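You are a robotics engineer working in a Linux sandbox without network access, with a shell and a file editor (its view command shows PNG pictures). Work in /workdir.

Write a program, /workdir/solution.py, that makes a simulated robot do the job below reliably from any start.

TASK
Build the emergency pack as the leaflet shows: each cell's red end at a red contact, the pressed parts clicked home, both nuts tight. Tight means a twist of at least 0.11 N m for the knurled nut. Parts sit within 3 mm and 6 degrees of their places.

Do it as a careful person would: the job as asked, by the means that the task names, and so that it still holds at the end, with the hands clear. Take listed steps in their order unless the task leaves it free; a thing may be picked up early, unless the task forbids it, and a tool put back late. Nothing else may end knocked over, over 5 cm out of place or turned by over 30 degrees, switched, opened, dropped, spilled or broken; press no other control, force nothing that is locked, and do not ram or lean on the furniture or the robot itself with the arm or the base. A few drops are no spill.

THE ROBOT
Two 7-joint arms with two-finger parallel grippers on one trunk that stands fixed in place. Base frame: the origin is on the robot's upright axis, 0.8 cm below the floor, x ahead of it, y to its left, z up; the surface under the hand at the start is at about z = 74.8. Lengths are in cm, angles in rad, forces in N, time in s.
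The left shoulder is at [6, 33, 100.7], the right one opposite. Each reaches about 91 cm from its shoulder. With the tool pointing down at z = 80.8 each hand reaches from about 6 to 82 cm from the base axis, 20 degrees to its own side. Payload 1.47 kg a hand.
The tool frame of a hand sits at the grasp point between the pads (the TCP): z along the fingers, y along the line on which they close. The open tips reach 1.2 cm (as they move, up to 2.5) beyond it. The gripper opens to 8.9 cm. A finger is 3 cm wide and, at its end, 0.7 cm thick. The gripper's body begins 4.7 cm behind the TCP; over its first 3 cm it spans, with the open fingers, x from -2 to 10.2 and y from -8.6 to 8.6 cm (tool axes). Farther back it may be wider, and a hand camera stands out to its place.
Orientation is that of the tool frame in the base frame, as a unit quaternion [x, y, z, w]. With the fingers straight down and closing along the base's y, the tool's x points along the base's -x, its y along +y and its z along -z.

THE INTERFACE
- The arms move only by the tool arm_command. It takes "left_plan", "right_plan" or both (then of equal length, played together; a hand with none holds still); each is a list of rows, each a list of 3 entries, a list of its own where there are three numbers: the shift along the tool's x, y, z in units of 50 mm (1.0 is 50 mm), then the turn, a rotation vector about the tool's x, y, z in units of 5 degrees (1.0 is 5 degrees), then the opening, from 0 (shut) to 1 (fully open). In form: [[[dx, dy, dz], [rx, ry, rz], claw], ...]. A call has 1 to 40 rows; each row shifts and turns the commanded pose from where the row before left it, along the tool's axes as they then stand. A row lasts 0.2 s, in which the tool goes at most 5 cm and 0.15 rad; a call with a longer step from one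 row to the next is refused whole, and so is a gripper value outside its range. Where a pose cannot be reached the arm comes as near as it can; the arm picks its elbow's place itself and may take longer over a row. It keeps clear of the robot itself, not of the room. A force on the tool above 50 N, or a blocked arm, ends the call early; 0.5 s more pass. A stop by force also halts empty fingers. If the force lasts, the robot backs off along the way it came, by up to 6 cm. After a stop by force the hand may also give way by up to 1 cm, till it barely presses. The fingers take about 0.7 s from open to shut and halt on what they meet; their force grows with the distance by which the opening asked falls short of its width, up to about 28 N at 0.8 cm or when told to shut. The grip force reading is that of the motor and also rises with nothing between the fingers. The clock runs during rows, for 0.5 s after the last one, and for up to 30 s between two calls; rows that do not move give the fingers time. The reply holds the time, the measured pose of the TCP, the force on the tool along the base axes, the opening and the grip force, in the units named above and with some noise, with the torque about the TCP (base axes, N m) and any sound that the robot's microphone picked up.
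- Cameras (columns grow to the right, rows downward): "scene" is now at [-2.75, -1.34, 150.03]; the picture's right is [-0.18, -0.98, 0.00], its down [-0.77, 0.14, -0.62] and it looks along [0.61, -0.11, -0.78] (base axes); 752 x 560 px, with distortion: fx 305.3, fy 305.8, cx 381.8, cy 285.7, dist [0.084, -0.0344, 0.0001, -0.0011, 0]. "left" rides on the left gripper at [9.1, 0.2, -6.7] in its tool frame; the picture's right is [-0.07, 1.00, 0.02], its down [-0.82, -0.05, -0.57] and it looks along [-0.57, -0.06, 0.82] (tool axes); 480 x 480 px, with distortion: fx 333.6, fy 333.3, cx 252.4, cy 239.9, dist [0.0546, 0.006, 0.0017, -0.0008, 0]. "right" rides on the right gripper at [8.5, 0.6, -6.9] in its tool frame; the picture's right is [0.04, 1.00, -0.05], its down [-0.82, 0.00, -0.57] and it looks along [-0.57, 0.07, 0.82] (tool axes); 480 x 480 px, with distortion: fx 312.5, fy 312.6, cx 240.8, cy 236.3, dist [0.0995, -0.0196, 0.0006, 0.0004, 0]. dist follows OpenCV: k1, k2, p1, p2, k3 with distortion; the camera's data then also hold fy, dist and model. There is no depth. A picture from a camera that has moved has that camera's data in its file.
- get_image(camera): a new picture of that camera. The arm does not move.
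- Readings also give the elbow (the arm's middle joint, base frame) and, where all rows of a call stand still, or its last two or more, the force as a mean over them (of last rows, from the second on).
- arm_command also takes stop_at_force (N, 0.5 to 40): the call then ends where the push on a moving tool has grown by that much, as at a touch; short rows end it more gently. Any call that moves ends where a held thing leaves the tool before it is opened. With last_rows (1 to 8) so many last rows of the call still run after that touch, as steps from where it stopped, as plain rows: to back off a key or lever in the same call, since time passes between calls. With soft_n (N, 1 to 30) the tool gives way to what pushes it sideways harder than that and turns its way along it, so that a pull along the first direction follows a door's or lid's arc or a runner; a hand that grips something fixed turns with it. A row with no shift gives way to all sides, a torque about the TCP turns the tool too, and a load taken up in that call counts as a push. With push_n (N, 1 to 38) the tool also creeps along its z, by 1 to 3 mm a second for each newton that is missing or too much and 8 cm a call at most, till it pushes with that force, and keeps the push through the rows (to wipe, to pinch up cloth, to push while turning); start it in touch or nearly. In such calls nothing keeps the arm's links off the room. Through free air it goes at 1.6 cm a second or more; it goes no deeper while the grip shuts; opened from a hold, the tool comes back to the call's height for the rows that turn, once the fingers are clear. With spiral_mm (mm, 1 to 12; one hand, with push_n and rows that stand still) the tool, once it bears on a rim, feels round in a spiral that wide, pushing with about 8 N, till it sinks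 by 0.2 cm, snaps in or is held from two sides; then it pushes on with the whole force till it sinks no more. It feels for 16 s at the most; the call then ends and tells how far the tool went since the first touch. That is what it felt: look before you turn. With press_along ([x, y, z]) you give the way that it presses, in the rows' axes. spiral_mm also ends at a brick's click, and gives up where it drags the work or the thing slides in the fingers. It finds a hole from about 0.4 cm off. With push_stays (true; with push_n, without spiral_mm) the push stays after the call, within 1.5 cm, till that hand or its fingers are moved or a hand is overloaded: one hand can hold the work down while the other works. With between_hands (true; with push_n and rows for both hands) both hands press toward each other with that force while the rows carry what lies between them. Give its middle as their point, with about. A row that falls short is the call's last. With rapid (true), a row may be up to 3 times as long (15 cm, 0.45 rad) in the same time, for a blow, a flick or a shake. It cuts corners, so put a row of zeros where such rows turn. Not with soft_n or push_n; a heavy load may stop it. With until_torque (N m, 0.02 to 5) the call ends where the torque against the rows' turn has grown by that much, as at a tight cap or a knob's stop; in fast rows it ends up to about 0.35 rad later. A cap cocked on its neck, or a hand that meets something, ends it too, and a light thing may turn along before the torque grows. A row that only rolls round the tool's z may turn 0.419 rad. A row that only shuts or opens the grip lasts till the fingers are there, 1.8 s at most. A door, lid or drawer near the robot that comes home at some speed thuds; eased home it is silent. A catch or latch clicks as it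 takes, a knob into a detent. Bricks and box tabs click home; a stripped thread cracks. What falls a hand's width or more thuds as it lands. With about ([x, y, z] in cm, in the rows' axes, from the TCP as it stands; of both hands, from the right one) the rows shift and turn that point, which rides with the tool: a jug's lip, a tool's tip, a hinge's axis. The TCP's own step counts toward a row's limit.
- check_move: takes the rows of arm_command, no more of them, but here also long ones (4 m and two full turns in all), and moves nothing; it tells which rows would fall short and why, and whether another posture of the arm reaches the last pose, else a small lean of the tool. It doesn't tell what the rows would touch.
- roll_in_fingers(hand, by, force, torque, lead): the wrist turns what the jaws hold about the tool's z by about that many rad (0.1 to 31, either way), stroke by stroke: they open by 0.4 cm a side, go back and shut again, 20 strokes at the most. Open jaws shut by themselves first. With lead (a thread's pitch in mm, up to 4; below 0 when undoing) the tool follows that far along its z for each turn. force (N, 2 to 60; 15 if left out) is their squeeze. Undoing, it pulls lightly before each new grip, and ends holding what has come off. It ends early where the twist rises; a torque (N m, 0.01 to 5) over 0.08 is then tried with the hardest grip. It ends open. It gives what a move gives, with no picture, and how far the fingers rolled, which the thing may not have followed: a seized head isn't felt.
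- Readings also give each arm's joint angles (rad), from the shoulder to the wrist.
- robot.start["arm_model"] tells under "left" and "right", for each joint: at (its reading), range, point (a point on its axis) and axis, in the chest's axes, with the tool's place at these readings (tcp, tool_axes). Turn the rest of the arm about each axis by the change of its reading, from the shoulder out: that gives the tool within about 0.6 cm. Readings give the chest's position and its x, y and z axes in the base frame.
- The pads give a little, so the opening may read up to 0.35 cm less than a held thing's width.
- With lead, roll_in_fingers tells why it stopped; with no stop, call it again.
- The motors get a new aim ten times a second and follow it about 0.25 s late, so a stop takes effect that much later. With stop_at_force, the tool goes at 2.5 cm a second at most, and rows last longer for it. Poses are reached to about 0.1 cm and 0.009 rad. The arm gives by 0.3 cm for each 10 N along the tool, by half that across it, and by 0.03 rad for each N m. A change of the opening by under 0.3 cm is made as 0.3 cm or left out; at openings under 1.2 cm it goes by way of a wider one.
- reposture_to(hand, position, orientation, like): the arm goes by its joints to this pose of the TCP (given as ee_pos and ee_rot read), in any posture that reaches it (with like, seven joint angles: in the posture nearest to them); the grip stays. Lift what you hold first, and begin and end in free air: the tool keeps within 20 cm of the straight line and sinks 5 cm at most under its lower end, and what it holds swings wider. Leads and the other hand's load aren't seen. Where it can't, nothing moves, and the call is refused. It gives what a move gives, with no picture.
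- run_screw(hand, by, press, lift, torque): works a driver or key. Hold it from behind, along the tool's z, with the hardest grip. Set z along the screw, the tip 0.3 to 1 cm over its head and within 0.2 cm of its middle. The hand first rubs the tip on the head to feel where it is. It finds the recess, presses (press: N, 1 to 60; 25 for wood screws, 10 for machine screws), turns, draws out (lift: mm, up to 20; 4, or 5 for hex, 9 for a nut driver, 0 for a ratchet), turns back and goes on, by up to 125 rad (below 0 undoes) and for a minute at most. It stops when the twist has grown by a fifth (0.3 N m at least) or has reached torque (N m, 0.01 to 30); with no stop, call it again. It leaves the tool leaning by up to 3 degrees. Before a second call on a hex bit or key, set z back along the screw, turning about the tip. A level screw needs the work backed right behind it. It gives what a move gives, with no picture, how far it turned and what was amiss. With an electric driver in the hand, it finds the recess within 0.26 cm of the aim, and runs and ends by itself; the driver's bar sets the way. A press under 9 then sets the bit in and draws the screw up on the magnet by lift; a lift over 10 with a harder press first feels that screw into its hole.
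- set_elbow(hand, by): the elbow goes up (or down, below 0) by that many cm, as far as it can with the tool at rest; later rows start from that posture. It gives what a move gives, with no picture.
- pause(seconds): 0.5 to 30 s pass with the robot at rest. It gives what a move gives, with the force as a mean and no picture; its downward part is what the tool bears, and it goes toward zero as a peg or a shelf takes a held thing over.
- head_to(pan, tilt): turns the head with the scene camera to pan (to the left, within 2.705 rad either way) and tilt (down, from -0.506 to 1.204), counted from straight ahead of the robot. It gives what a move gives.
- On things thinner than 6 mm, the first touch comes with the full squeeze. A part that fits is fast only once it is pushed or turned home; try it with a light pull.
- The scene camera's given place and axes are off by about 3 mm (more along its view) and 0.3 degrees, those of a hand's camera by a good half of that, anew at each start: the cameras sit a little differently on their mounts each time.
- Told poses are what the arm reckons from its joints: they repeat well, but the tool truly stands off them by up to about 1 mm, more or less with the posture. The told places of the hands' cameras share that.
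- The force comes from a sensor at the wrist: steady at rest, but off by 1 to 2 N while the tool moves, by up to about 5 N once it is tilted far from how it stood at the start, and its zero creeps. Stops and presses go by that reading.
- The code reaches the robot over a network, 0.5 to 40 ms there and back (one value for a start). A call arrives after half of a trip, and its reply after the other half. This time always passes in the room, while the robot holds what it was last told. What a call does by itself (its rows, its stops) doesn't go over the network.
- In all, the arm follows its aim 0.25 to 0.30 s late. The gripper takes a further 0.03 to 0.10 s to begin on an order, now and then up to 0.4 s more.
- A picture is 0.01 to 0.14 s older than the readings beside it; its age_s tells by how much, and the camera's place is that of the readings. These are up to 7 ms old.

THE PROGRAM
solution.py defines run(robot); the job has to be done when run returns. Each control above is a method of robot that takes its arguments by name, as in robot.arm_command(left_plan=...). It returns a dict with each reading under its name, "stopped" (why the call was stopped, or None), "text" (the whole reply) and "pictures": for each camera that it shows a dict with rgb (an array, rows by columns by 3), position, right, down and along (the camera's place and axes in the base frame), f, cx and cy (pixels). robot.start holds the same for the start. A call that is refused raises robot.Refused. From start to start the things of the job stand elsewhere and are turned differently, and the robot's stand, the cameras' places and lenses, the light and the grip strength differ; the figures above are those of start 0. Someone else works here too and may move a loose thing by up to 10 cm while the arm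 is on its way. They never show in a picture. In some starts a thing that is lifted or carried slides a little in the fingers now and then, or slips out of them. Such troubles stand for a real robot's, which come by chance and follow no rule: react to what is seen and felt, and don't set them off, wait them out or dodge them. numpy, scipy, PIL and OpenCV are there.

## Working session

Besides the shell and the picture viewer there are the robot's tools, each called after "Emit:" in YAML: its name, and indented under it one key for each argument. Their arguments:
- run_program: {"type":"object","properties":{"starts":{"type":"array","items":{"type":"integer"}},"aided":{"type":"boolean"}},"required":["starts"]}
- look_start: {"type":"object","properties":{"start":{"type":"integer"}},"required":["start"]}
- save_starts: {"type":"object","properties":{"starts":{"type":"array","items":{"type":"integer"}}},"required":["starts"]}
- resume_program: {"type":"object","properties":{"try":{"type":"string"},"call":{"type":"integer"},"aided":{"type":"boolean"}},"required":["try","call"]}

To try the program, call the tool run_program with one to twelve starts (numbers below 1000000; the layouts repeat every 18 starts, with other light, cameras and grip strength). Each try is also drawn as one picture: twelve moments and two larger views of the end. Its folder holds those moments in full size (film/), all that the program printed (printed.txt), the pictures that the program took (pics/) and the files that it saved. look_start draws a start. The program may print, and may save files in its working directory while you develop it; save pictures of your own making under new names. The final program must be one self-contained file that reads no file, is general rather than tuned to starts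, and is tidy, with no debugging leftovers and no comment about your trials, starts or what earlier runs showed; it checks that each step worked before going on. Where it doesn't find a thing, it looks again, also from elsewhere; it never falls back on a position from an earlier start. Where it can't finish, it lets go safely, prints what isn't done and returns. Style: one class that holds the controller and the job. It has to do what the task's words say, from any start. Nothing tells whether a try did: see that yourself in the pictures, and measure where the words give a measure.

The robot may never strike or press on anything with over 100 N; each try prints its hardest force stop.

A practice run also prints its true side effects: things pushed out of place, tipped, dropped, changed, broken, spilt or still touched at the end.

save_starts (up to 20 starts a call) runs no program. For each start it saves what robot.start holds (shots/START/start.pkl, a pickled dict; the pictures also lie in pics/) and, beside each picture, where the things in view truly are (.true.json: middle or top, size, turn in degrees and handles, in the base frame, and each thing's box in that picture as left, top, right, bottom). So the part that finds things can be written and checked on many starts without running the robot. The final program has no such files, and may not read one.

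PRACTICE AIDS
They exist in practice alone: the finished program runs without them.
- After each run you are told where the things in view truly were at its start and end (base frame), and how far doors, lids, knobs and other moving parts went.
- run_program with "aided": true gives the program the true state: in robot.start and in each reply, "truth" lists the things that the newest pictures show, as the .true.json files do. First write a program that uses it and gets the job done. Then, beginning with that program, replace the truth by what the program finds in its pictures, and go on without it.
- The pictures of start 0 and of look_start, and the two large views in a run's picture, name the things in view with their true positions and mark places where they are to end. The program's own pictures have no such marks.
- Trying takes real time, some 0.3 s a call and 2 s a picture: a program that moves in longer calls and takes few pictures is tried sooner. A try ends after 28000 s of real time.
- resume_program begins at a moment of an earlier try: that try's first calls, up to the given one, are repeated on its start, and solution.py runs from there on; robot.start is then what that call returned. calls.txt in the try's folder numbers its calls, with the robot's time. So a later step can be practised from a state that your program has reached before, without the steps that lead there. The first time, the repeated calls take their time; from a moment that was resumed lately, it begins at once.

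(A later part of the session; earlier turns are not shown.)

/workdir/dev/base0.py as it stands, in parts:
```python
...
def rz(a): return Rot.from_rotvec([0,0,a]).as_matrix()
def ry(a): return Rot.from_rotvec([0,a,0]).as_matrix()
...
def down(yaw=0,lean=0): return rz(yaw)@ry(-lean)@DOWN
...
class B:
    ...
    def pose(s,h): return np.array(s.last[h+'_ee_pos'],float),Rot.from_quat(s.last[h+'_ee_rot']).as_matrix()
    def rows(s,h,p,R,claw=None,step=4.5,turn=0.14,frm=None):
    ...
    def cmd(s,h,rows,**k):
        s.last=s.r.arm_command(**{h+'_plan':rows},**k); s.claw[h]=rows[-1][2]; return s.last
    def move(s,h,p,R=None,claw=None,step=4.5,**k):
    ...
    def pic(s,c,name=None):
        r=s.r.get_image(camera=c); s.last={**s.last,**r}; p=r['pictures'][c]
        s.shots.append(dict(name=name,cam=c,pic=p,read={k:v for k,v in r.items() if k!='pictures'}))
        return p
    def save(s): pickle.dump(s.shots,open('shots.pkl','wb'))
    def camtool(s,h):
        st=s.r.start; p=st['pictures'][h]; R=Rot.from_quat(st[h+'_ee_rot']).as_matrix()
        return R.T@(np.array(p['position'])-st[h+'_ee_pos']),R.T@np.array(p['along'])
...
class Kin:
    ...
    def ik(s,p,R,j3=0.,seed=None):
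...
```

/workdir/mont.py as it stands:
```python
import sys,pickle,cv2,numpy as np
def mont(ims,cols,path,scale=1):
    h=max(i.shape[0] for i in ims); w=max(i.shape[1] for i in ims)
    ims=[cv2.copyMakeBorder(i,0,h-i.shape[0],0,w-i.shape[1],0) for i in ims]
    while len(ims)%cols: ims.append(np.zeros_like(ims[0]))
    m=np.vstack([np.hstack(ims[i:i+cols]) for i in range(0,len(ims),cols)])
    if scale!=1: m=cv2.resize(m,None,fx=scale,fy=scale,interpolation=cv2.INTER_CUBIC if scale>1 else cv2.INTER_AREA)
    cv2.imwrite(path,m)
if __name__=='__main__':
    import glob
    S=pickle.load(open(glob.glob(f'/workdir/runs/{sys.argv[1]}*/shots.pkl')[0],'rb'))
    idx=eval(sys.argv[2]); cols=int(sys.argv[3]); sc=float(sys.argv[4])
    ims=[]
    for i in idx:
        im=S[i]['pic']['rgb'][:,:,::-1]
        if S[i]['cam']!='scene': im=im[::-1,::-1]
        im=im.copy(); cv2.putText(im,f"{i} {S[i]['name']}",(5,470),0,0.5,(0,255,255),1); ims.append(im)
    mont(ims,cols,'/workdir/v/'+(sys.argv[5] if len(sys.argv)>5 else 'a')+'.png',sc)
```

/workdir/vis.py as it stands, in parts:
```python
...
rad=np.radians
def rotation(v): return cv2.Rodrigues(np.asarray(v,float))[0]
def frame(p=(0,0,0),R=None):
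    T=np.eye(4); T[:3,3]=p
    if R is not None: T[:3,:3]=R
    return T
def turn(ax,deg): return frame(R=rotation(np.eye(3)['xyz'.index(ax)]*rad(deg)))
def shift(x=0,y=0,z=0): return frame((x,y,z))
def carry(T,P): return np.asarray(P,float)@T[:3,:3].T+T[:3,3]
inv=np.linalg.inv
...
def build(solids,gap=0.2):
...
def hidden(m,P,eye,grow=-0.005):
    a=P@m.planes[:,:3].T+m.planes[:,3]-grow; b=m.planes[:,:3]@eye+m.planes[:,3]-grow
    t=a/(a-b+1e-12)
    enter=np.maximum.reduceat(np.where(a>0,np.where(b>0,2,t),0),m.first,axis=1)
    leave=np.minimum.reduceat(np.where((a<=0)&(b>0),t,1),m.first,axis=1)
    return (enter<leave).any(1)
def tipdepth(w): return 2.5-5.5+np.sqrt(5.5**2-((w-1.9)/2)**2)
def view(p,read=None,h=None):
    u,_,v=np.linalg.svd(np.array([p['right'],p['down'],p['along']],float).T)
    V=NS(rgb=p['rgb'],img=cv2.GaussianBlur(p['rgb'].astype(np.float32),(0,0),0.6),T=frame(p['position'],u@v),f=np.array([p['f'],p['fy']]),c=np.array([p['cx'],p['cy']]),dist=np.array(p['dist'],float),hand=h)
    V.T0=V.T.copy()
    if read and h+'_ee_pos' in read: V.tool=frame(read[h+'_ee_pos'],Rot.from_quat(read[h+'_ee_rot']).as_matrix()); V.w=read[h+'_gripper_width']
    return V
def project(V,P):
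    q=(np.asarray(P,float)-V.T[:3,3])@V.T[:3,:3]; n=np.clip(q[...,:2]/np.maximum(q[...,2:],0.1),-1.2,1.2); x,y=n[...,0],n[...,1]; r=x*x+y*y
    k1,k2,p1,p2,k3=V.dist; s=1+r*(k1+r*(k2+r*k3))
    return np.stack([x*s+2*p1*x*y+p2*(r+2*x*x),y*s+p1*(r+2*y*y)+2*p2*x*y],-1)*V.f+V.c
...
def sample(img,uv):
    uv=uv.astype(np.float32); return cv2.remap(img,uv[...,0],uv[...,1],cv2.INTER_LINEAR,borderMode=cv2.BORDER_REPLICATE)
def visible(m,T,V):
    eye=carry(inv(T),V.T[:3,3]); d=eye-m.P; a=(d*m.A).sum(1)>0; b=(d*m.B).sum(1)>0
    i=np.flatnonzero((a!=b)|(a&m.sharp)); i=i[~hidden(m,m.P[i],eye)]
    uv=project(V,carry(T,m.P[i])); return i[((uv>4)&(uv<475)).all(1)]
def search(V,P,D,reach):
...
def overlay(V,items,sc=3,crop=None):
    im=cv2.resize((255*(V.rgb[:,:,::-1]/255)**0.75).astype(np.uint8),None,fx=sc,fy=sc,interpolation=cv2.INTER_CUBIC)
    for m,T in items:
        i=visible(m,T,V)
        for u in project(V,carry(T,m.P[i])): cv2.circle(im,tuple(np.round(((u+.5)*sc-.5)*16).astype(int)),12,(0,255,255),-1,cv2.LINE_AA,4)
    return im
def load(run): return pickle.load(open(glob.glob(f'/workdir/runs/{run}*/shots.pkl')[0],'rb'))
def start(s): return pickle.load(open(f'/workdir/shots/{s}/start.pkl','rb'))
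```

View /workdir/v/a.png

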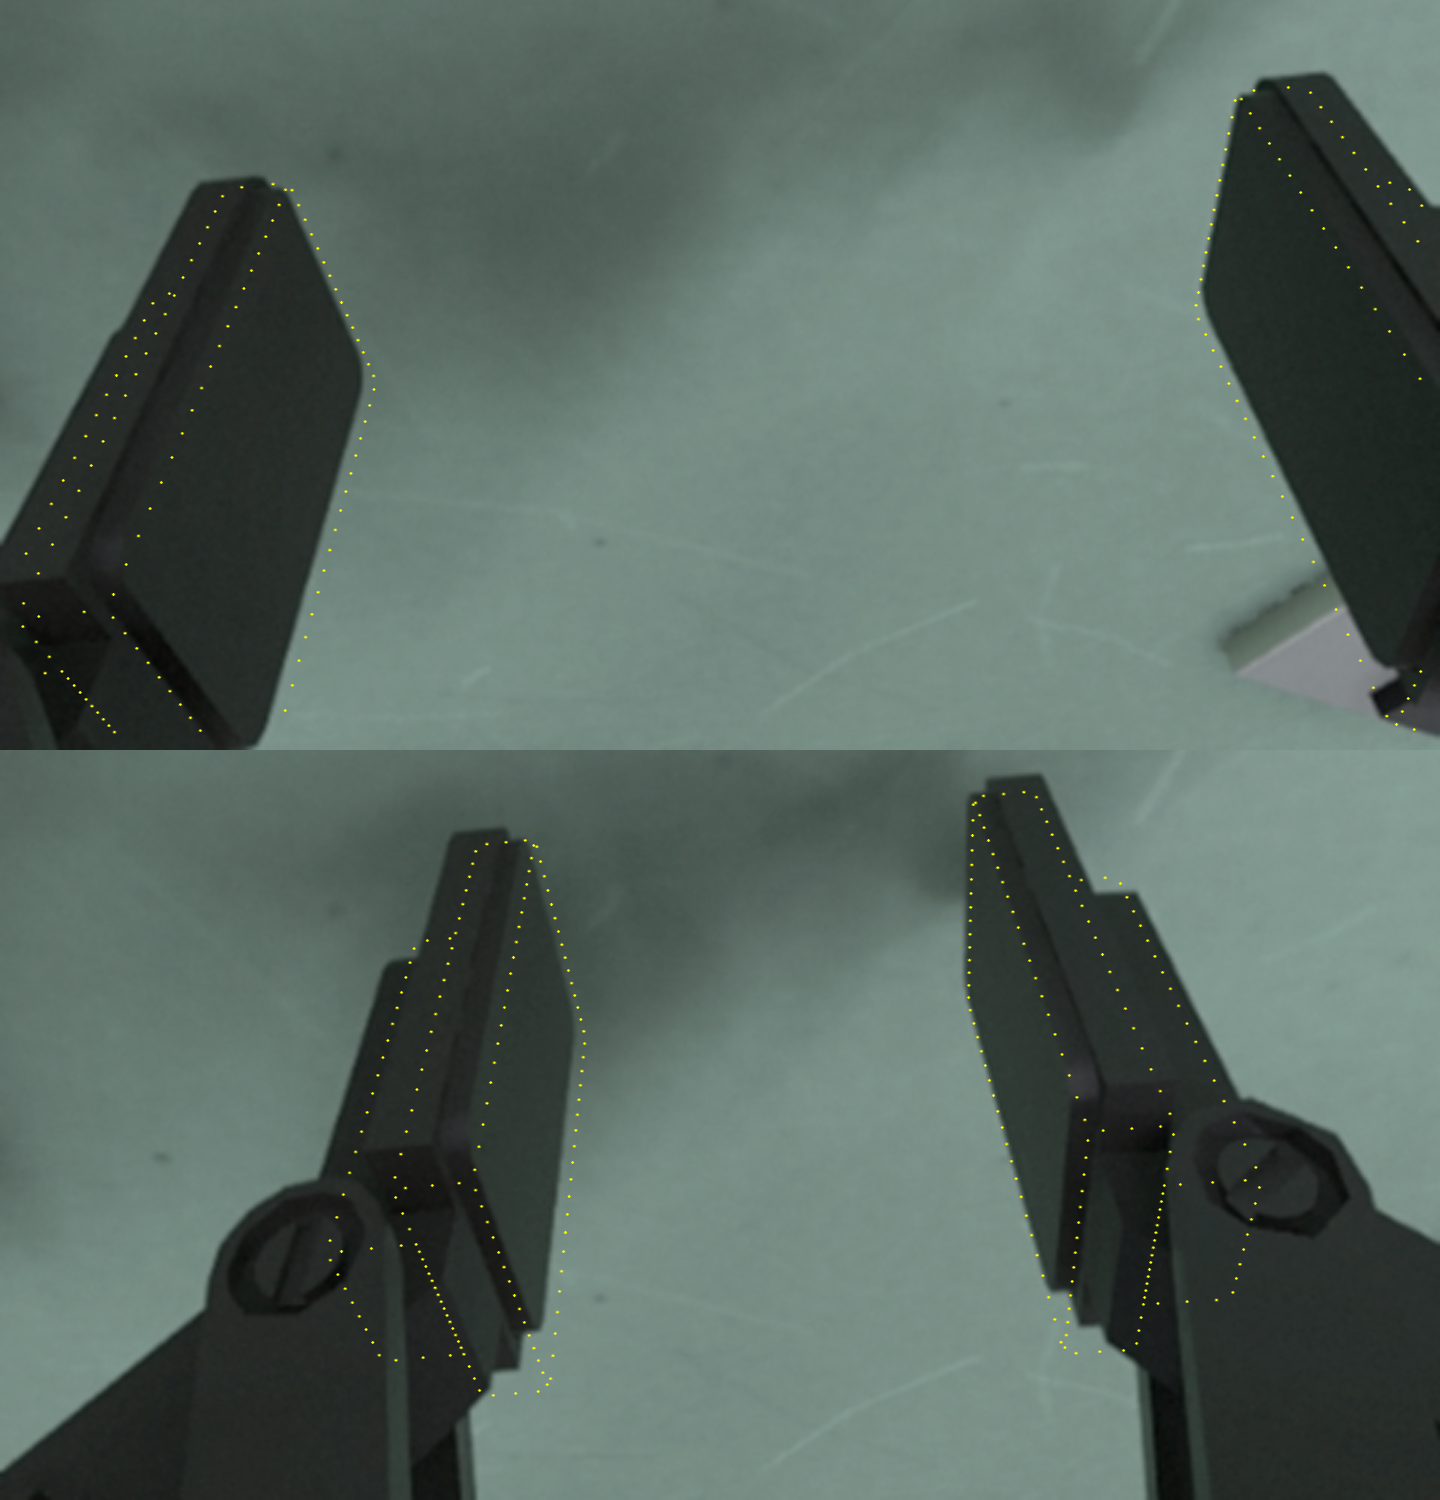

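```bash
cd /workdir; cat > fing.py <<'E'
from vis import *
def lines(w,p):
    y0,z0,x0,e1,x2,y2=p; a=w/2; t=tipdepth(w); P=[];D=[];K=[]
    for k,(A,B,n) in enumerate((((-1.1,y0,-z0),(1.1,y0,-z0),12),((-x0,y0,-3.2),(-x0,y0,-0.5),16),((1.5+e1,0.37,e1),(1.5+e1,0.63,e1),5),((x2,y2,-1.2),(x2,y2,-0.4),8))):
        A,B=np.array(A)+[0,a,t],np.array(B)+[0,a,t]
        for s in (1,-1):
            for u in (np.arange(n)+.5)/n: P.append((A+u*(B-A))*[1,s,1]); D.append((B-A)/n*[1,s,1]); K.append(k*2+(s<0))
    return np.array(P),np.array(D),np.array(K)
def apply(V,x): V.T=V.T0@frame(x[:3],rotation(x[3:]))
SIG=np.r_[[0.17]*3,[rad(0.17)]*3]
def camfit(Vs,p,x=None):
    if x is None:
        V=Vs[0]; P,D,K=lines(V.w,p); W=carry(V.tool,P); best=[]
        g=np.log(V.img.mean(2)+10); g=cv2.GaussianBlur(g,(0,0),1.5); gx=cv2.Sobel(g,-1,1,0); gy=cv2.Sobel(g,-1,0,1); apply(V,np.zeros(6))
        m=search(V,W,D@V.tool[:3,:3].T,3)
        gr=np.stack(np.meshgrid(*[np.arange(-.6,.61,.06)]*3),-1).reshape(-1,3)
        uv=project(V,W[None]-(gr@V.T[:3,:3].T)[:,None]); e=np.abs(sample(gx,uv)*m.n[:,0]+sample(gy,uv)*m.n[:,1]).sum(1)
        x=np.r_[gr[e.argmax()],0,0,0]
    for reach in (4,3,2,2):
        H=np.diag(1/SIG**2); b=-x/SIG**2; out=[]
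        for V in Vs:
            apply(V,x); P,D,K=lines(V.w,p); W=carry(V.tool,P); m=search(V,W,D@V.tool[:3,:3].T,reach)
            w=m.w*((m.uv>4)&(m.uv<475)).all(1)/(1+(m.off/(reach/4))**2)/0.2**2
            J=-np.c_[m.G@V.T[:3,:3],np.cross(W-V.T[:3,3],m.G)@V.T[:3,:3]]
            Jp=np.stack([(((lines(V.w,p+d*1e-3)[0]-P)@V.tool[:3,:3].T)*m.G).sum(1)/1e-3 for d in np.eye(6)],1)
            H+=J.T@(J*w[:,None]); b+=J.T@(w*m.off); out.append((J,Jp,w,m.off,K))
        x=x+np.linalg.solve(H,b)
    for V in Vs: apply(V,x)
    return x,H,b,out
if __name__=='__main__':
    cams=[]
    for s in range(36):
        d=start(s); S=load(f'007_start{s}/../007_start{s}/.././007_start{s}'[:0]+f'007_start{s}') if False else (pickle.load(open(f'runs/007_start{s}/shots.pkl','rb')) if s<12 else [])
        for h in('left','right'):
            Vs=[view(x['pic'],x['read'],h) for x in S if x['cam']==h and x['name'].endswith('66')]+[view(d['pictures'][h],d,h)]
            if s==1 and h=='right': Vs+=[view(x['pic'],x['read'],h) for x in load('006')[2:7]]
            cams.append(NS(s=s,h=h,Vs=Vs,x=None))
    p0=np.array([0.0,0.05,1.5,0.0,1.6,0.75]); p=p0.copy()
    for it in range(4):
        Hp=np.eye(6)/0.1**2; bp=(p0-p)/0.1**2; R=[]
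        for c in cams:
            c.x,H,b,out=camfit(c.Vs,p,c.x if it>1 else None); J,Jp,w,off,K=[np.concatenate(a) for a in zip(*out)]
            C=Jp.T@(J*w[:,None]); Hp+=Jp.T@(Jp*w[:,None])-C@inv(H)@C.T; bp+=Jp.T@(w*off)-C@inv(H)@b
            c.r=np.sqrt((w*off**2).sum()/w.sum()); R.append([(w*off)[K==k].sum()/(w[K==k].sum()+1e-9) for k in range(8)])
        p=p+np.linalg.solve(Hp,bp); print(p.round(3),np.sqrt(np.diag(inv(Hp))).round(3),np.mean(R,0).round(2),np.std(R,0).round(2))
    X=np.array([c.x for c in cams]); X[:,3:]=np.degrees(X[:,3:]); print(X.mean(0).round(3),X.std(0).round(3),np.abs(X).max(0).round(2)); print(np.round([c.r for c in cams],2)); print(X[2:4])
E
python3 fing.py
```

```text
[ 0.015  0.157  1.522 -0.091  1.544  0.741] [0.002 0.017 0.017 0.014 0.018 0.005] [ 0.05 -0.04 -0.64  0.64 -0.68  0.48  0.87 -0.82] [0.06 0.09 0.58 0.58 0.71 0.66 0.78 0.67]
[ 0.019  0.147  1.522 -0.101  1.532  0.728] [0.001 0.016 0.016 0.014 0.017 0.004] [ 0.05 -0.05 -0.23  0.25 -0.29  0.27  0.49 -0.49] [0.05 0.04 0.14 0.16 0.21 0.21 0.34 0.35]
[ 0.02   0.143  1.527 -0.106  1.522  0.724] [0.001 0.016 0.016 0.014 0.016 0.003] [ 0.01 -0.01 -0.08  0.08 -0.07  0.05  0.15 -0.16] [0.03 0.03 0.07 0.07 0.1  0.12 0.2  0.21]
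[ 0.021  0.143  1.53  -0.108  1.516  0.725] [0.001 0.016 0.016 0.014 0.016 0.003] [ 0.    0.   -0.02  0.03 -0.03  0.    0.05 -0.06] [0.03 0.04 0.07 0.06 0.08 0.11 0.18 0.19]
[-0.041  0.029  0.021  0.04   0.033  0.015] [0.156 0.12  0.225 0.148 0.129 0.125] [0.37 0.38 0.5  0.41 0.41 0.31]
[0.42 0.43 0.22 0.42 0.32 0.49 0.31 0.53 0.34 0.44 0.38 0.28 0.32 0.44
 0.53 0.16 0.42 0.26 0.24 0.29 0.31 0.21 0.37 0.51 0.1  0.12 0.12 0.1
 0.08 0.09 0.13 0.1  0.12 0.1  0.1  0.14 0.08 0.1  0.12 0.08 0.14 0.17
 0.11 0.15 0.17 0.07 0.13 0.11 0.12 0.11 0.12 0.1  0.1  0.12 0.24 0.12
 0.2  0.1  0.14 0.16 0.12 0.1  0.19 0.11 0.18 0.12 0.1  0.1  0.18 0.18
 0.1  0.14]
[[-0.2011088  -0.06062881  0.07016718  0.19525214 -0.00517737 -0.11360733]
 [ 0.17499112  0.21897735  0.02337936 -0.25554488 -0.41113064  0.30840489]]
```

```bash
cd /workdir; python3 - <<'E'
s=open('fing.py').read()
s=s.replace("def camfit(Vs,p,x=None):\n","""def unify(Vs):
    M=np.mean([inv(V.tool)@V.T0 for V in Vs if hasattr(V,'tool')],0); u,_,v=np.linalg.svd(M[:3,:3]); M[:3,:3]=u@v
    for V in Vs: V.tool=V.T0@inv(M)
    return M
def camfit(Vs,p,x=None):
""").replace("            cams.append(","            unify(Vs); cams.append(").replace("range(4):\n        Hp","range(6):\n        Hp").replace("p=p0.copy()","p=np.array([.02,.12,1.53,-.08,1.53,.725])")
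open('fing.py','w').write(s)
E
python3 fing.py
```

```text
[ 0.011  0.076  1.549 -0.087  1.499  0.708] [0.001 0.016 0.016 0.014 0.016 0.003] [ 0.06 -0.06 -0.11  0.12 -0.48  0.47  0.11 -0.11] [0.02 0.02 0.08 0.08 0.17 0.16 0.18 0.2 ]
[ 0.008  0.079  1.545 -0.089  1.499  0.706] [0.001 0.016 0.016 0.014 0.016 0.003] [ 0.01 -0.01 -0.02  0.02 -0.06  0.04  0.02 -0.03] [0.02 0.02 0.07 0.07 0.1  0.08 0.18 0.19]
[ 0.008  0.08   1.543 -0.09   1.499  0.706] [0.001 0.016 0.016 0.014 0.016 0.003] [ 0.   -0.   -0.    0.01 -0.02 -0.    0.01 -0.02] [0.02 0.02 0.07 0.07 0.09 0.08 0.18 0.19]
[ 0.008  0.08   1.543 -0.089  1.5    0.705] [0.001 0.016 0.016 0.014 0.016 0.003] [ 0.   -0.   -0.    0.   -0.01 -0.    0.01 -0.02] [0.02 0.02 0.07 0.07 0.1  0.08 0.18 0.19]
[ 0.008  0.08   1.543 -0.089  1.499  0.705] [0.001 0.016 0.016 0.014 0.016 0.003] [ 0.    0.   -0.    0.   -0.01 -0.01  0.01 -0.02] [0.02 0.02 0.07 0.07 0.1  0.09 0.18 0.19]
[ 0.008  0.08   1.543 -0.089  1.499  0.705] [0.001 0.016 0.016 0.014 0.016 0.003] [ 0.   -0.   -0.    0.   -0.01 -0.01  0.01 -0.02] [0.02 0.02 0.07 0.07 0.1  0.09 0.18 0.19]
[-0.043  0.021  0.12   0.013  0.041  0.012] [0.153 0.119 0.226 0.14  0.114 0.122] [0.36 0.38 0.6  0.36 0.33 0.31]
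[0.15 0.13 0.09 0.23 0.09 0.11 0.11 0.13 0.11 0.12 0.1  0.13 0.11 0.11
 0.13 0.16 0.15 0.15 0.12 0.1  0.12 0.1  0.13 0.1  0.12 0.13 0.11 0.11
 0.09 0.1  0.12 0.1  0.13 0.11 0.12 0.15 0.09 0.11 0.14 0.09 0.13 0.15
 0.13 0.14 0.15 0.08 0.14 0.1  0.12 0.11 0.12 0.08 0.09 0.12 0.24 0.11
 0.19 0.1  0.16 0.14 0.13 0.11 0.19 0.11 0.17 0.12 0.11 0.1  0.15 0.16
 0.1  0.15]
[[-0.19787806 -0.07834771  0.17002293  0.13163285 -0.01207617 -0.12604712]
 [ 0.09693698  0.24127387  0.13662434 -0.05286662 -0.07661648  0.17985741]]
```

```bash
cd /workdir; cat > meas.py <<'E'
from fing import *
FP=np.array([0.008,0.08,1.543,-0.089,1.499,0.705])
def views(run,s):
    d=start(s); S=load(run); Vs=[view(x['pic'],x['read'],x['cam']) for x in S]; cal={}
    for V,x in zip(Vs,S): V.name=x['name']; V.w=getattr(V,'w',8.87); V.truth=x['read'].get('truth')
    for h in('left','right'):
        V0=view(d['pictures'][h],d,h); mine=[V for V in Vs if V.hand==h]
        ex=[view(x['pic'],x['read'],h) for x in pickle.load(open(f'/workdir/runs/007_start{s}/shots.pkl','rb')) if x['cam']==h] if s<12 else []
        unify([V0]+mine+ex); x=camfit([V0]+ex[2:3],FP)[0]; cal[h]=x
        for V in mine: apply(V,x); V.x=x
    return Vs
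def gripper(w):
    t=tipdepth(w); a=w/2
    link=np.array([box(-1.6,1.6,a,a+1.6,t-4,0)[0],box(-1.6,1.6,min(a,1),a+5.4,t-7.2,0)[0]])
    s=[box(-1.55,1.55,a,a+0.72,t-4,t-0.05),box(-0.9,0.9,a+.7,a+1.4,t-4,t-0.7),link]
    return build(s+[x*[1,-1,1] for x in s],5)
def fit(make,p,T,Vs,free=(0,1,2,5),sig=0.3,reaches=(8,6,4,3,2,2),loud=False):
    p=np.array(p,float); p0=p.copy(); free=list(free)
    for reach in reaches:
        m=build(make(p)); H=np.diag(np.r_[[1.]*len(free),np.ones(len(p))/np.square(sig)]); b=np.r_[[0.]*len(free),(p0-p)/np.square(sig)]; rs=[]
        base=np.concatenate([s.reshape(-1,3) for s in m.solids]); 
        dP=[]
        for d in np.eye(len(p)):
            for e in (1e-5,-1e-5):
                m2=build(make(p+d*e))
                if len(m2.P)==len(m.P) and np.abs(m2.P-m.P).max()<1e-3: dP.append((m2.P-m.P)/e); break
            else: dP.append(0*m.P)
        for V in Vs:
            i=visible(m,T,V); W=carry(T,m.P[i]); k=~hidden(gripper(V.w),carry(inv(V.tool),W),carry(inv(V.tool),V.T[:3,3]),0.15); i=i[k]; W=W[k]
            if not len(i): continue
            e=search(V,W,m.D[i]@T[:3,:3].T,reach); w=e.w/(1+(e.off/(reach/4))**2)**2/0.3**2
            J=np.c_[e.G,np.cross(W-T[:3,3],e.G)][:,free]
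            for d in dP: J=np.c_[J,((d[i]@T[:3,:3].T)*e.G).sum(1)]
            H+=J.T@(J*w[:,None]); b+=J.T@(w*e.off); rs.append((round(float(np.sqrt((w*e.off**2).sum()/w.sum())),2),round(float((e.w*(np.abs(e.off)<.7)).sum()/e.w.sum()),2)))
        x=np.linalg.solve(H,b); t=np.zeros(6); t[free]=x[:len(free)]; p=p+x[len(free):]
        T=frame(T[:3,3]+t[:3],rotation(t[3:])@T[:3,:3])
    if loud: print(rs)
    return p,T
def desc(T): return f"{T[:3,3].round(2)} yaw {np.degrees(np.arctan2(T[1,0],T[0,0])):.2f}"
def cbox(a,b,z0,z1,x=0,y=0): return box(x-a/2,x+a/2,y-b/2,y+b/2,z0,z1)
def crop(V,items,P,w,size=400):
    u=project(V,P); im=overlay(V,items); return cv2.resize(cv2.getRectSubPix(im,(6*w,6*w),tuple(u*3)),(size,size),interpolation=cv2.INTER_AREA)[::-1,::-1]
E
cat > /tmp/m.py <<'E'
import sys; sys.path.insert(0,'/workdir')
from meas import *
Vs=views('005',1); z=73.4; ims=[]
blk=lambda p:[cbox(p[0],p[1],0,p[2])]
J=dict(cover=(lambda p:[cbox(p[0],p[1],0,p[2]),rod(p[3],0,p[4],p[2]-0.01,p[2]+0.001,n=12)],[4.41,4.61,2.41,1.1,.25],shift(57.5,-24.3,z)@turn('z',59),110),
 fuse=(blk,[1.51,2.01,1.01],shift(65.9,28.1,z)@turn('z',-124),50),
 mains=(blk,[1.31,2.71,1.51],shift(75.4,-13.9,z)@turn('z',-123),55),
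 lamp=(blk,[1.31,1.91,1.51],shift(75.7,-5,z)@turn('z',99),50),
 button=(lambda p:[rod(0,0,p[0],0,p[1])],[.8,1.21],shift(52.4,3,z),45),
 nut=(lambda p:[rod(0,0,p[0],p[2],p[1]),rod(0,0,p[3],0,p[2])],[1.12,2.21,0.9,.65],shift(35.6,-14.4,z),55),
 board=(lambda p:[cbox(p[0],p[1],0,p[2]),cbox(p[3],p[4],p[2],p[5],p[6],p[7]),rod(p[8],p[9],p[10],p[2],p[11],n=12)]+[rod(s*p[12],p[13],p[14],p[2]-.01,p[2]+.001,n=12) for s in(1,-1)]+[rod(p[15],y,.1,p[2],p[18],n=8) for y in p[16:18]],[5.81,3.41,.16,1.91,2.11,1.65,-.8,.2,-2.4,1.2,.28,.9,2.35,-1.2,.25,1.85,-.3,.7,.75],shift(59.6,31.1,z)@turn('z',153),100))
for n,(mk,p,T,w) in J.items():
    vs=[V for V in Vs if V.name.startswith(n)]
    p,T=fit(mk,p,T,vs,loud=True); print(n,p.round(3),desc(T))
    for V in vs: print('    ',desc(fit(lambda _:mk(p),[],T,[V],free=(0,1,5))[1]),'|',desc(fit(lambda _:mk(p),[],T,[V])[1]))
    for V in (vs if n=='board' else vs[:1]): ims.append(crop(V,[(build(mk(p)),T)],T[:3,3]+[0,0,.8],w))
mont(ims,3,'v/a.png')
E
python3 /tmp/m.py
```

```text
[(0.29, 0.39), (0.28, 0.84), (0.33, 0.81)]
cover [4.338 4.55  2.339 1.013 0.316] [ 57.5  -24.29  73.46] yaw 58.89
     [ 57.44 -24.25  73.46] yaw 58.92 | [ 57.45 -24.27  73.42] yaw 58.97
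     [ 57.49 -24.31  73.46] yaw 58.66 | [ 57.51 -24.31  73.44] yaw 58.67
     [ 57.53 -24.27  73.46] yaw 58.96 | [ 57.53 -24.27  73.45] yaw 58.96
[(0.17, 1.0), (0.27, 0.91), (0.18, 0.94)]
fuse [1.461 1.959 0.926] [65.84 28.04 73.45] yaw -123.94
     [65.83 28.04 73.45] yaw -124.14 | [65.84 28.03 73.43] yaw -124.13
     [65.87 28.05 73.45] yaw -123.83 | [65.94 28.04 73.34] yaw -123.77
     [65.84 28.04 73.45] yaw -123.93 | [65.84 28.04 73.45] yaw -123.91
[(0.14, 0.96), (0.17, 1.0), (1.04, 0.01)]
mains [1.301 2.712 1.481] [ 75.52 -13.94  73.46] yaw -122.57
     [ 75.51 -13.94  73.46] yaw -122.54 | [ 75.52 -13.94  73.45] yaw -122.56
     [ 75.53 -13.95  73.46] yaw -122.70 | [ 75.52 -13.95  73.46] yaw -122.70
     [ 75.69 -13.89  73.46] yaw -122.89 | [ 75.6  -13.95  73.53] yaw -122.73
[(0.26, 0.38), (0.26, 0.66), (0.42, 0.45)]
lamp [1.345 1.819 1.445] [75.56 -5.06 73.62] yaw 99.03
     [75.71 -5.11 73.62] yaw 99.46 | [76.04 -5.23 73.3 ] yaw 100.25
     [75.58 -5.1  73.62] yaw 96.55 | [75.69 -5.09 73.55] yaw 97.04
     [75.54 -5.04 73.62] yaw 100.87 | [75.84 -4.71 73.34] yaw 100.70
[(0.33, 0.86), (0.2, 0.92), (0.29, 0.88)]
button [0.769 1.185] [52.4   2.99 73.41] yaw -6.51
     [52.38  2.98 73.41] yaw -114.90 | [52.39  2.97 73.39] yaw -52.21
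     [52.4   3.   73.41] yaw 40.24 | [52.37  3.   73.45] yaw 49.16
     [52.41  2.98 73.41] yaw 40.56 | [52.4   2.96 73.44] yaw 44.10
[(0.3, 0.73), (0.29, 0.76), (0.27, 0.75)]
nut [1.117 2.226 0.913 0.628] [ 35.7  -14.47  73.32] yaw 24.08
     [ 35.69 -14.5   73.32] yaw 55.51 | [ 35.72 -14.52  73.27] yaw 53.05
     [ 35.69 -14.45  73.32] yaw -0.43 | [ 35.68 -14.45  73.34] yaw -21.02
     [ 35.72 -14.49  73.32] yaw 4.67 | [ 35.69 -14.51  73.37] yaw 32.98
[(0.23, 0.85), (0.18, 0.89), (0.22, 0.83)]
board [ 5.781  3.401  0.015  1.918  2.139  1.487 -0.785  0.184 -2.406  0.991
  0.278  0.79   2.382 -1.177  0.212  1.801 -0.233  0.737  0.715] [59.56 31.13 73.44] yaw 152.92
     [59.56 31.12 73.44] yaw 152.93 | [59.53 31.15 73.56] yaw 152.98
     [59.56 31.13 73.44] yaw 152.91 | [59.58 31.13 73.4 ] yaw 152.93
     [59.56 31.13 73.44] yaw 152.93 | [59.55 31.12 73.44] yaw 152.92
```

View /workdir/v/a.png

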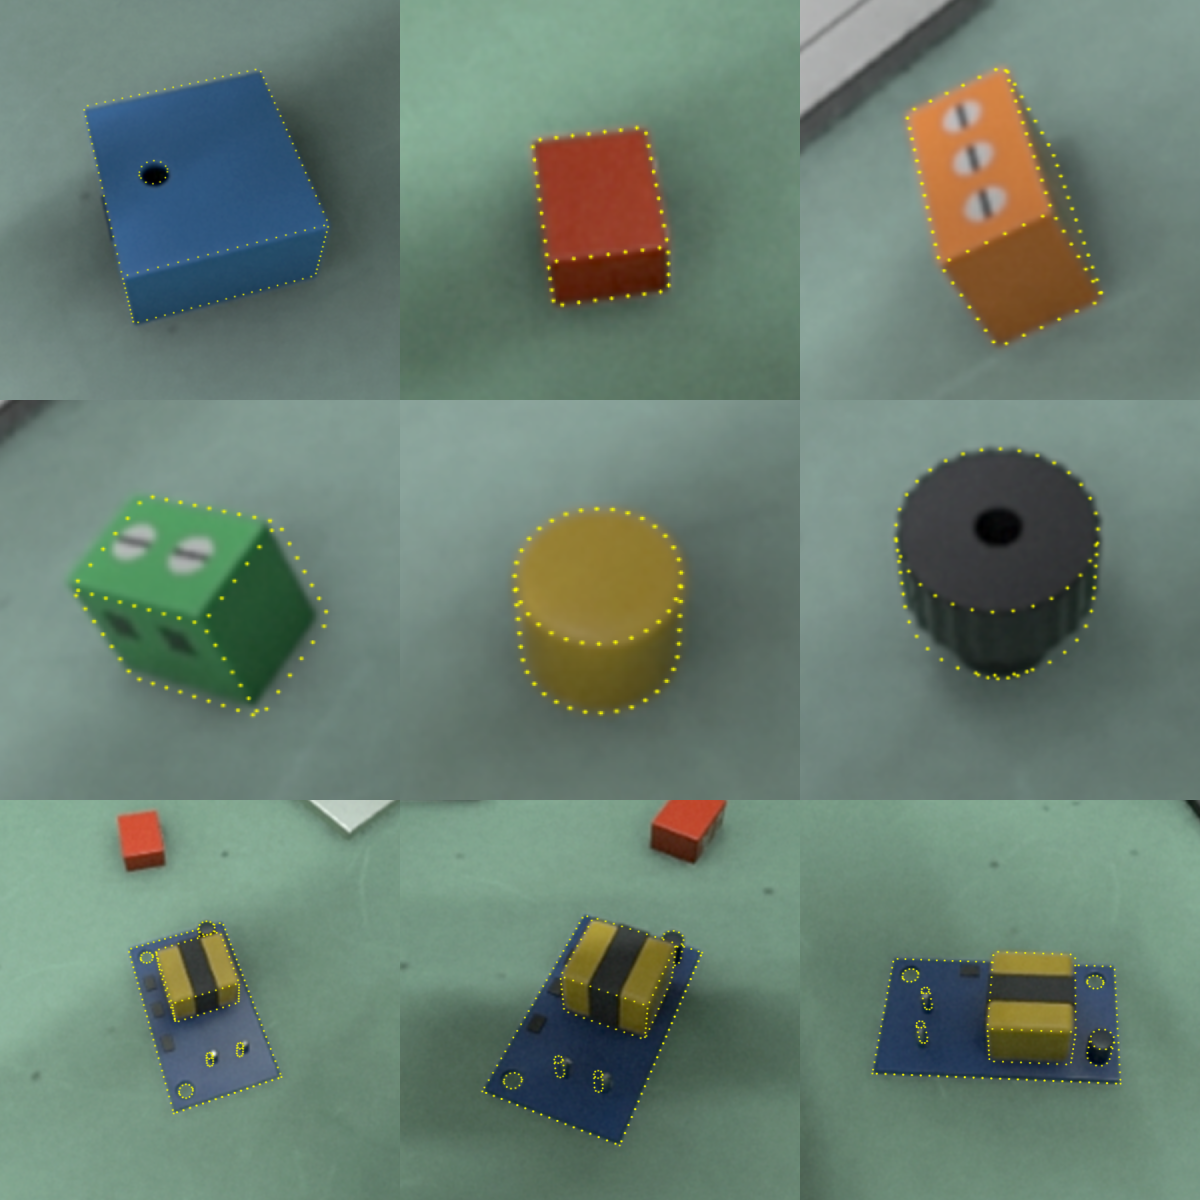

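```bash
cd /workdir; cat > dev/e5.py <<'E'
def run(robot):
    b=B(robot); K={h:Kin(robot.start,h) for h in('left','right')}
    def go(h,p,R,j3=0):
        q,n=K[h].ik(np.array(p,float),R,j3)
        try: b.last=robot.reposture_to(hand=h,position=list(map(float,p)),orientation=Rot.from_matrix(R).as_quat().tolist(),like=q.tolist())
        except robot.Refused as e: print('refused',h,p,e)
        if b.last['stopped']: print(b.last['stopped'])
    def look(h,P,d,R,n):
        c,a=b.camtool(h); p=np.array(P)-R@(a*d+c)+R[:,0]*-1.5
        b.cmd(h,b.rows(h,b.pose(h)[0]*[1,1,0]+[0,0,92],b.pose(h)[1])); go(h,[p[0],p[1],92],R); b.cmd(h,b.rows(h,p,R)+[[[0,0,0],[0,0,0],1]]*3)
        b.pic(h,n); b.shots[-1]['read']=dict(b.last,pictures=None)
    go('right',[50,-30,100],down(rad(-60))); go('left',[50,38,100],down(rad(60)))
    C=np.array([62.2,-4.4,76.3]); ax=rz(rad(-95))[:,0]
    top=ry(rad(-33))@down(rad(175))
    for u in (-12,-5,1): look('left',C+ax*u,19,top,f'ch{u}')
    for u,y in ((-12,85),(-4,85),(-11,-95),(-3,-95),(-9,175)): look('left',C+ax*u,20,down(rad(y)),f'ch{u}')
    for R in (top,down(rad(46)),down(rad(136)),down(rad(226)),down(rad(300))): look('left',[46.9,16.3,75.2],16,R,'board')
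    for R in (top,down(rad(38)),down(rad(128)),down(rad(218))): look('left',[54.4,24.7,75.5],17,R,'cell')
    look('left',[69.7,1.2,77.5],26,top,'hood');look('left',[69.7,1.2,77.5],22,down(rad(-92)),'hood');look('left',[69.7,8,77.5],22,down(rad(88)),'hood');look('left',[69.7,5,77.5],24,down(rad(10)),'hood')
    b.move('left',b.pose('left')[0]+[-5,5,5]); go('left',[50,38,100],down(rad(60)))
    for u in (12,5,-1): look('right',C+ax*u,19,top,f'ch{u}')
    for u,y in ((11,85),(3,85),(12,-95),(4,-95),(9,175)): look('right',C+ax*u,20,down(rad(y)),f'ch{u}')
    for R in (top,down(rad(-95)),down(rad(85)),down(rad(175))): look('right',[48.4,-21.6,76.5],17,R,'cover')
    b.save()
E
cat dev/base0.py dev/e5.py > solution.py
```

```text
(no output)
```

Emit:
run_program:
  starts: [5]
  aided: true

```text
start 5: the program ran to its end; ended at 186 s after 136 calls; force stops 0; side effects: none; picture: runs/008_start5/film.png
truly, at the start (base frame, cm): end cover middle [48.4, -21.6, 75.9], turned -95.0 degrees; end cover middle [61.1, -43.3, 75.9], turned -126.0 degrees; charger board middle [46.9, 16.3, 75.5], turned 136.0 degrees; plug-in fuse middle [66.9, -31.6, 75.2], turned 36.0 degrees; battery cell middle [54.4, 24.7, 75.5], turned -142.0 degrees; battery cell middle [64.2, 22.4, 75.5], turned 118.0 degrees; mains terminal middle [74.8, 20.4, 75.4], turned 84.0 degrees; lamp terminal middle [82.0, -32.9, 75.4], turned -63.0 degrees; long hood middle [69.7, 1.2, 76.5], turned -92.0 degrees; test button middle [80.0, 14.2, 75.3], turned -79.0 degrees; knurled nut middle [75.1, -13.1, 75.8], turned 59.0 degrees; knurled nut middle [71.7, -27.7, 75.8], turned -6.0 degrees; pack chassis middle [62.2, -4.4, 77.3], turned -95.0 degrees
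truly, at the end (base frame, cm): end cover middle [48.4, -21.6, 75.9], turned -95.0 degrees; end cover middle [61.1, -43.3, 75.9], turned -126.0 degrees; charger board middle [46.0, 24.7, 75.5], turned 143.0 degrees; battery cell middle [54.4, 24.7, 75.5], turned -142.0 degrees; battery cell middle [64.2, 22.4, 75.5], turned 118.0 degrees; mains terminal middle [74.8, 20.4, 75.4], turned 84.0 degrees; long hood middle [69.7, 1.2, 76.5], turned -92.0 degrees; test button middle [80.0, 14.2, 75.3], turned -79.0 degrees; knurled nut middle [75.1, -13.1, 75.8], turned 59.0 degrees; pack chassis middle [62.2, -4.4, 77.3], turned -95.0 degrees; dusting brush middle [69.6, 67.5, 79.2], turned -69.0 degrees
move left [61.51  9.37 95.46] err [-0.02  0.01 -0.03] [0.   0.   0.11] t 118.4
```

```bash
cd /workdir; cat > /tmp/m.py <<'E'
import sys; sys.path.insert(0,'/workdir')
from meas import *
Vs=views('008',5); T=shift(62.2,-4.4,75.3)@turn('z',-95)
ch=[V for V in Vs if V.name.startswith('ch')]
def ortho(V,T,x0,x1,z,plane='xy',y0=-4.6,y1=4.6,s=80):
    X,Y=np.meshgrid(np.arange(x0,x1,1/s),np.arange(y1,y0,-1/s)); P=np.dstack([X,Y,0*X+z] if plane=='xy' else [X,0*X+z,Y])
    im=sample(V.rgb,project(V,carry(T,P)))[:,:,::-1].copy(); im=(255*(im/255)**.8).astype(np.uint8)
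    for x in range(int(x0),int(x1)+1):
        cv2.putText(im,str(x),(int((x-x0)*s),12),0,.45,(0,0,255),1)
        for y in range(int(y0),int(y1)+1): cv2.circle(im,(int((x-x0)*s),int((y1-y)*s)),1,(0,255,255),-1)
    return im
a=np.hstack([ortho(ch[0],T,-20,-8,.3),ortho(ch[1],T,-8,0,.3)]); b=np.hstack([ortho(ch[9],T,0,8,.3),ortho(ch[8],T,8,20,.3)])
mont([a,b],1,'v/a.png')
mont([cv2.resize(ch[i].rgb[::-1,::-1,::-1][60:420],None,fx=1.7,fy=1.7,interpolation=2) for i in (3,6,7,15)],2,'v/b.png')
E
python3 /tmp/m.py
```

```text
(no output)
```

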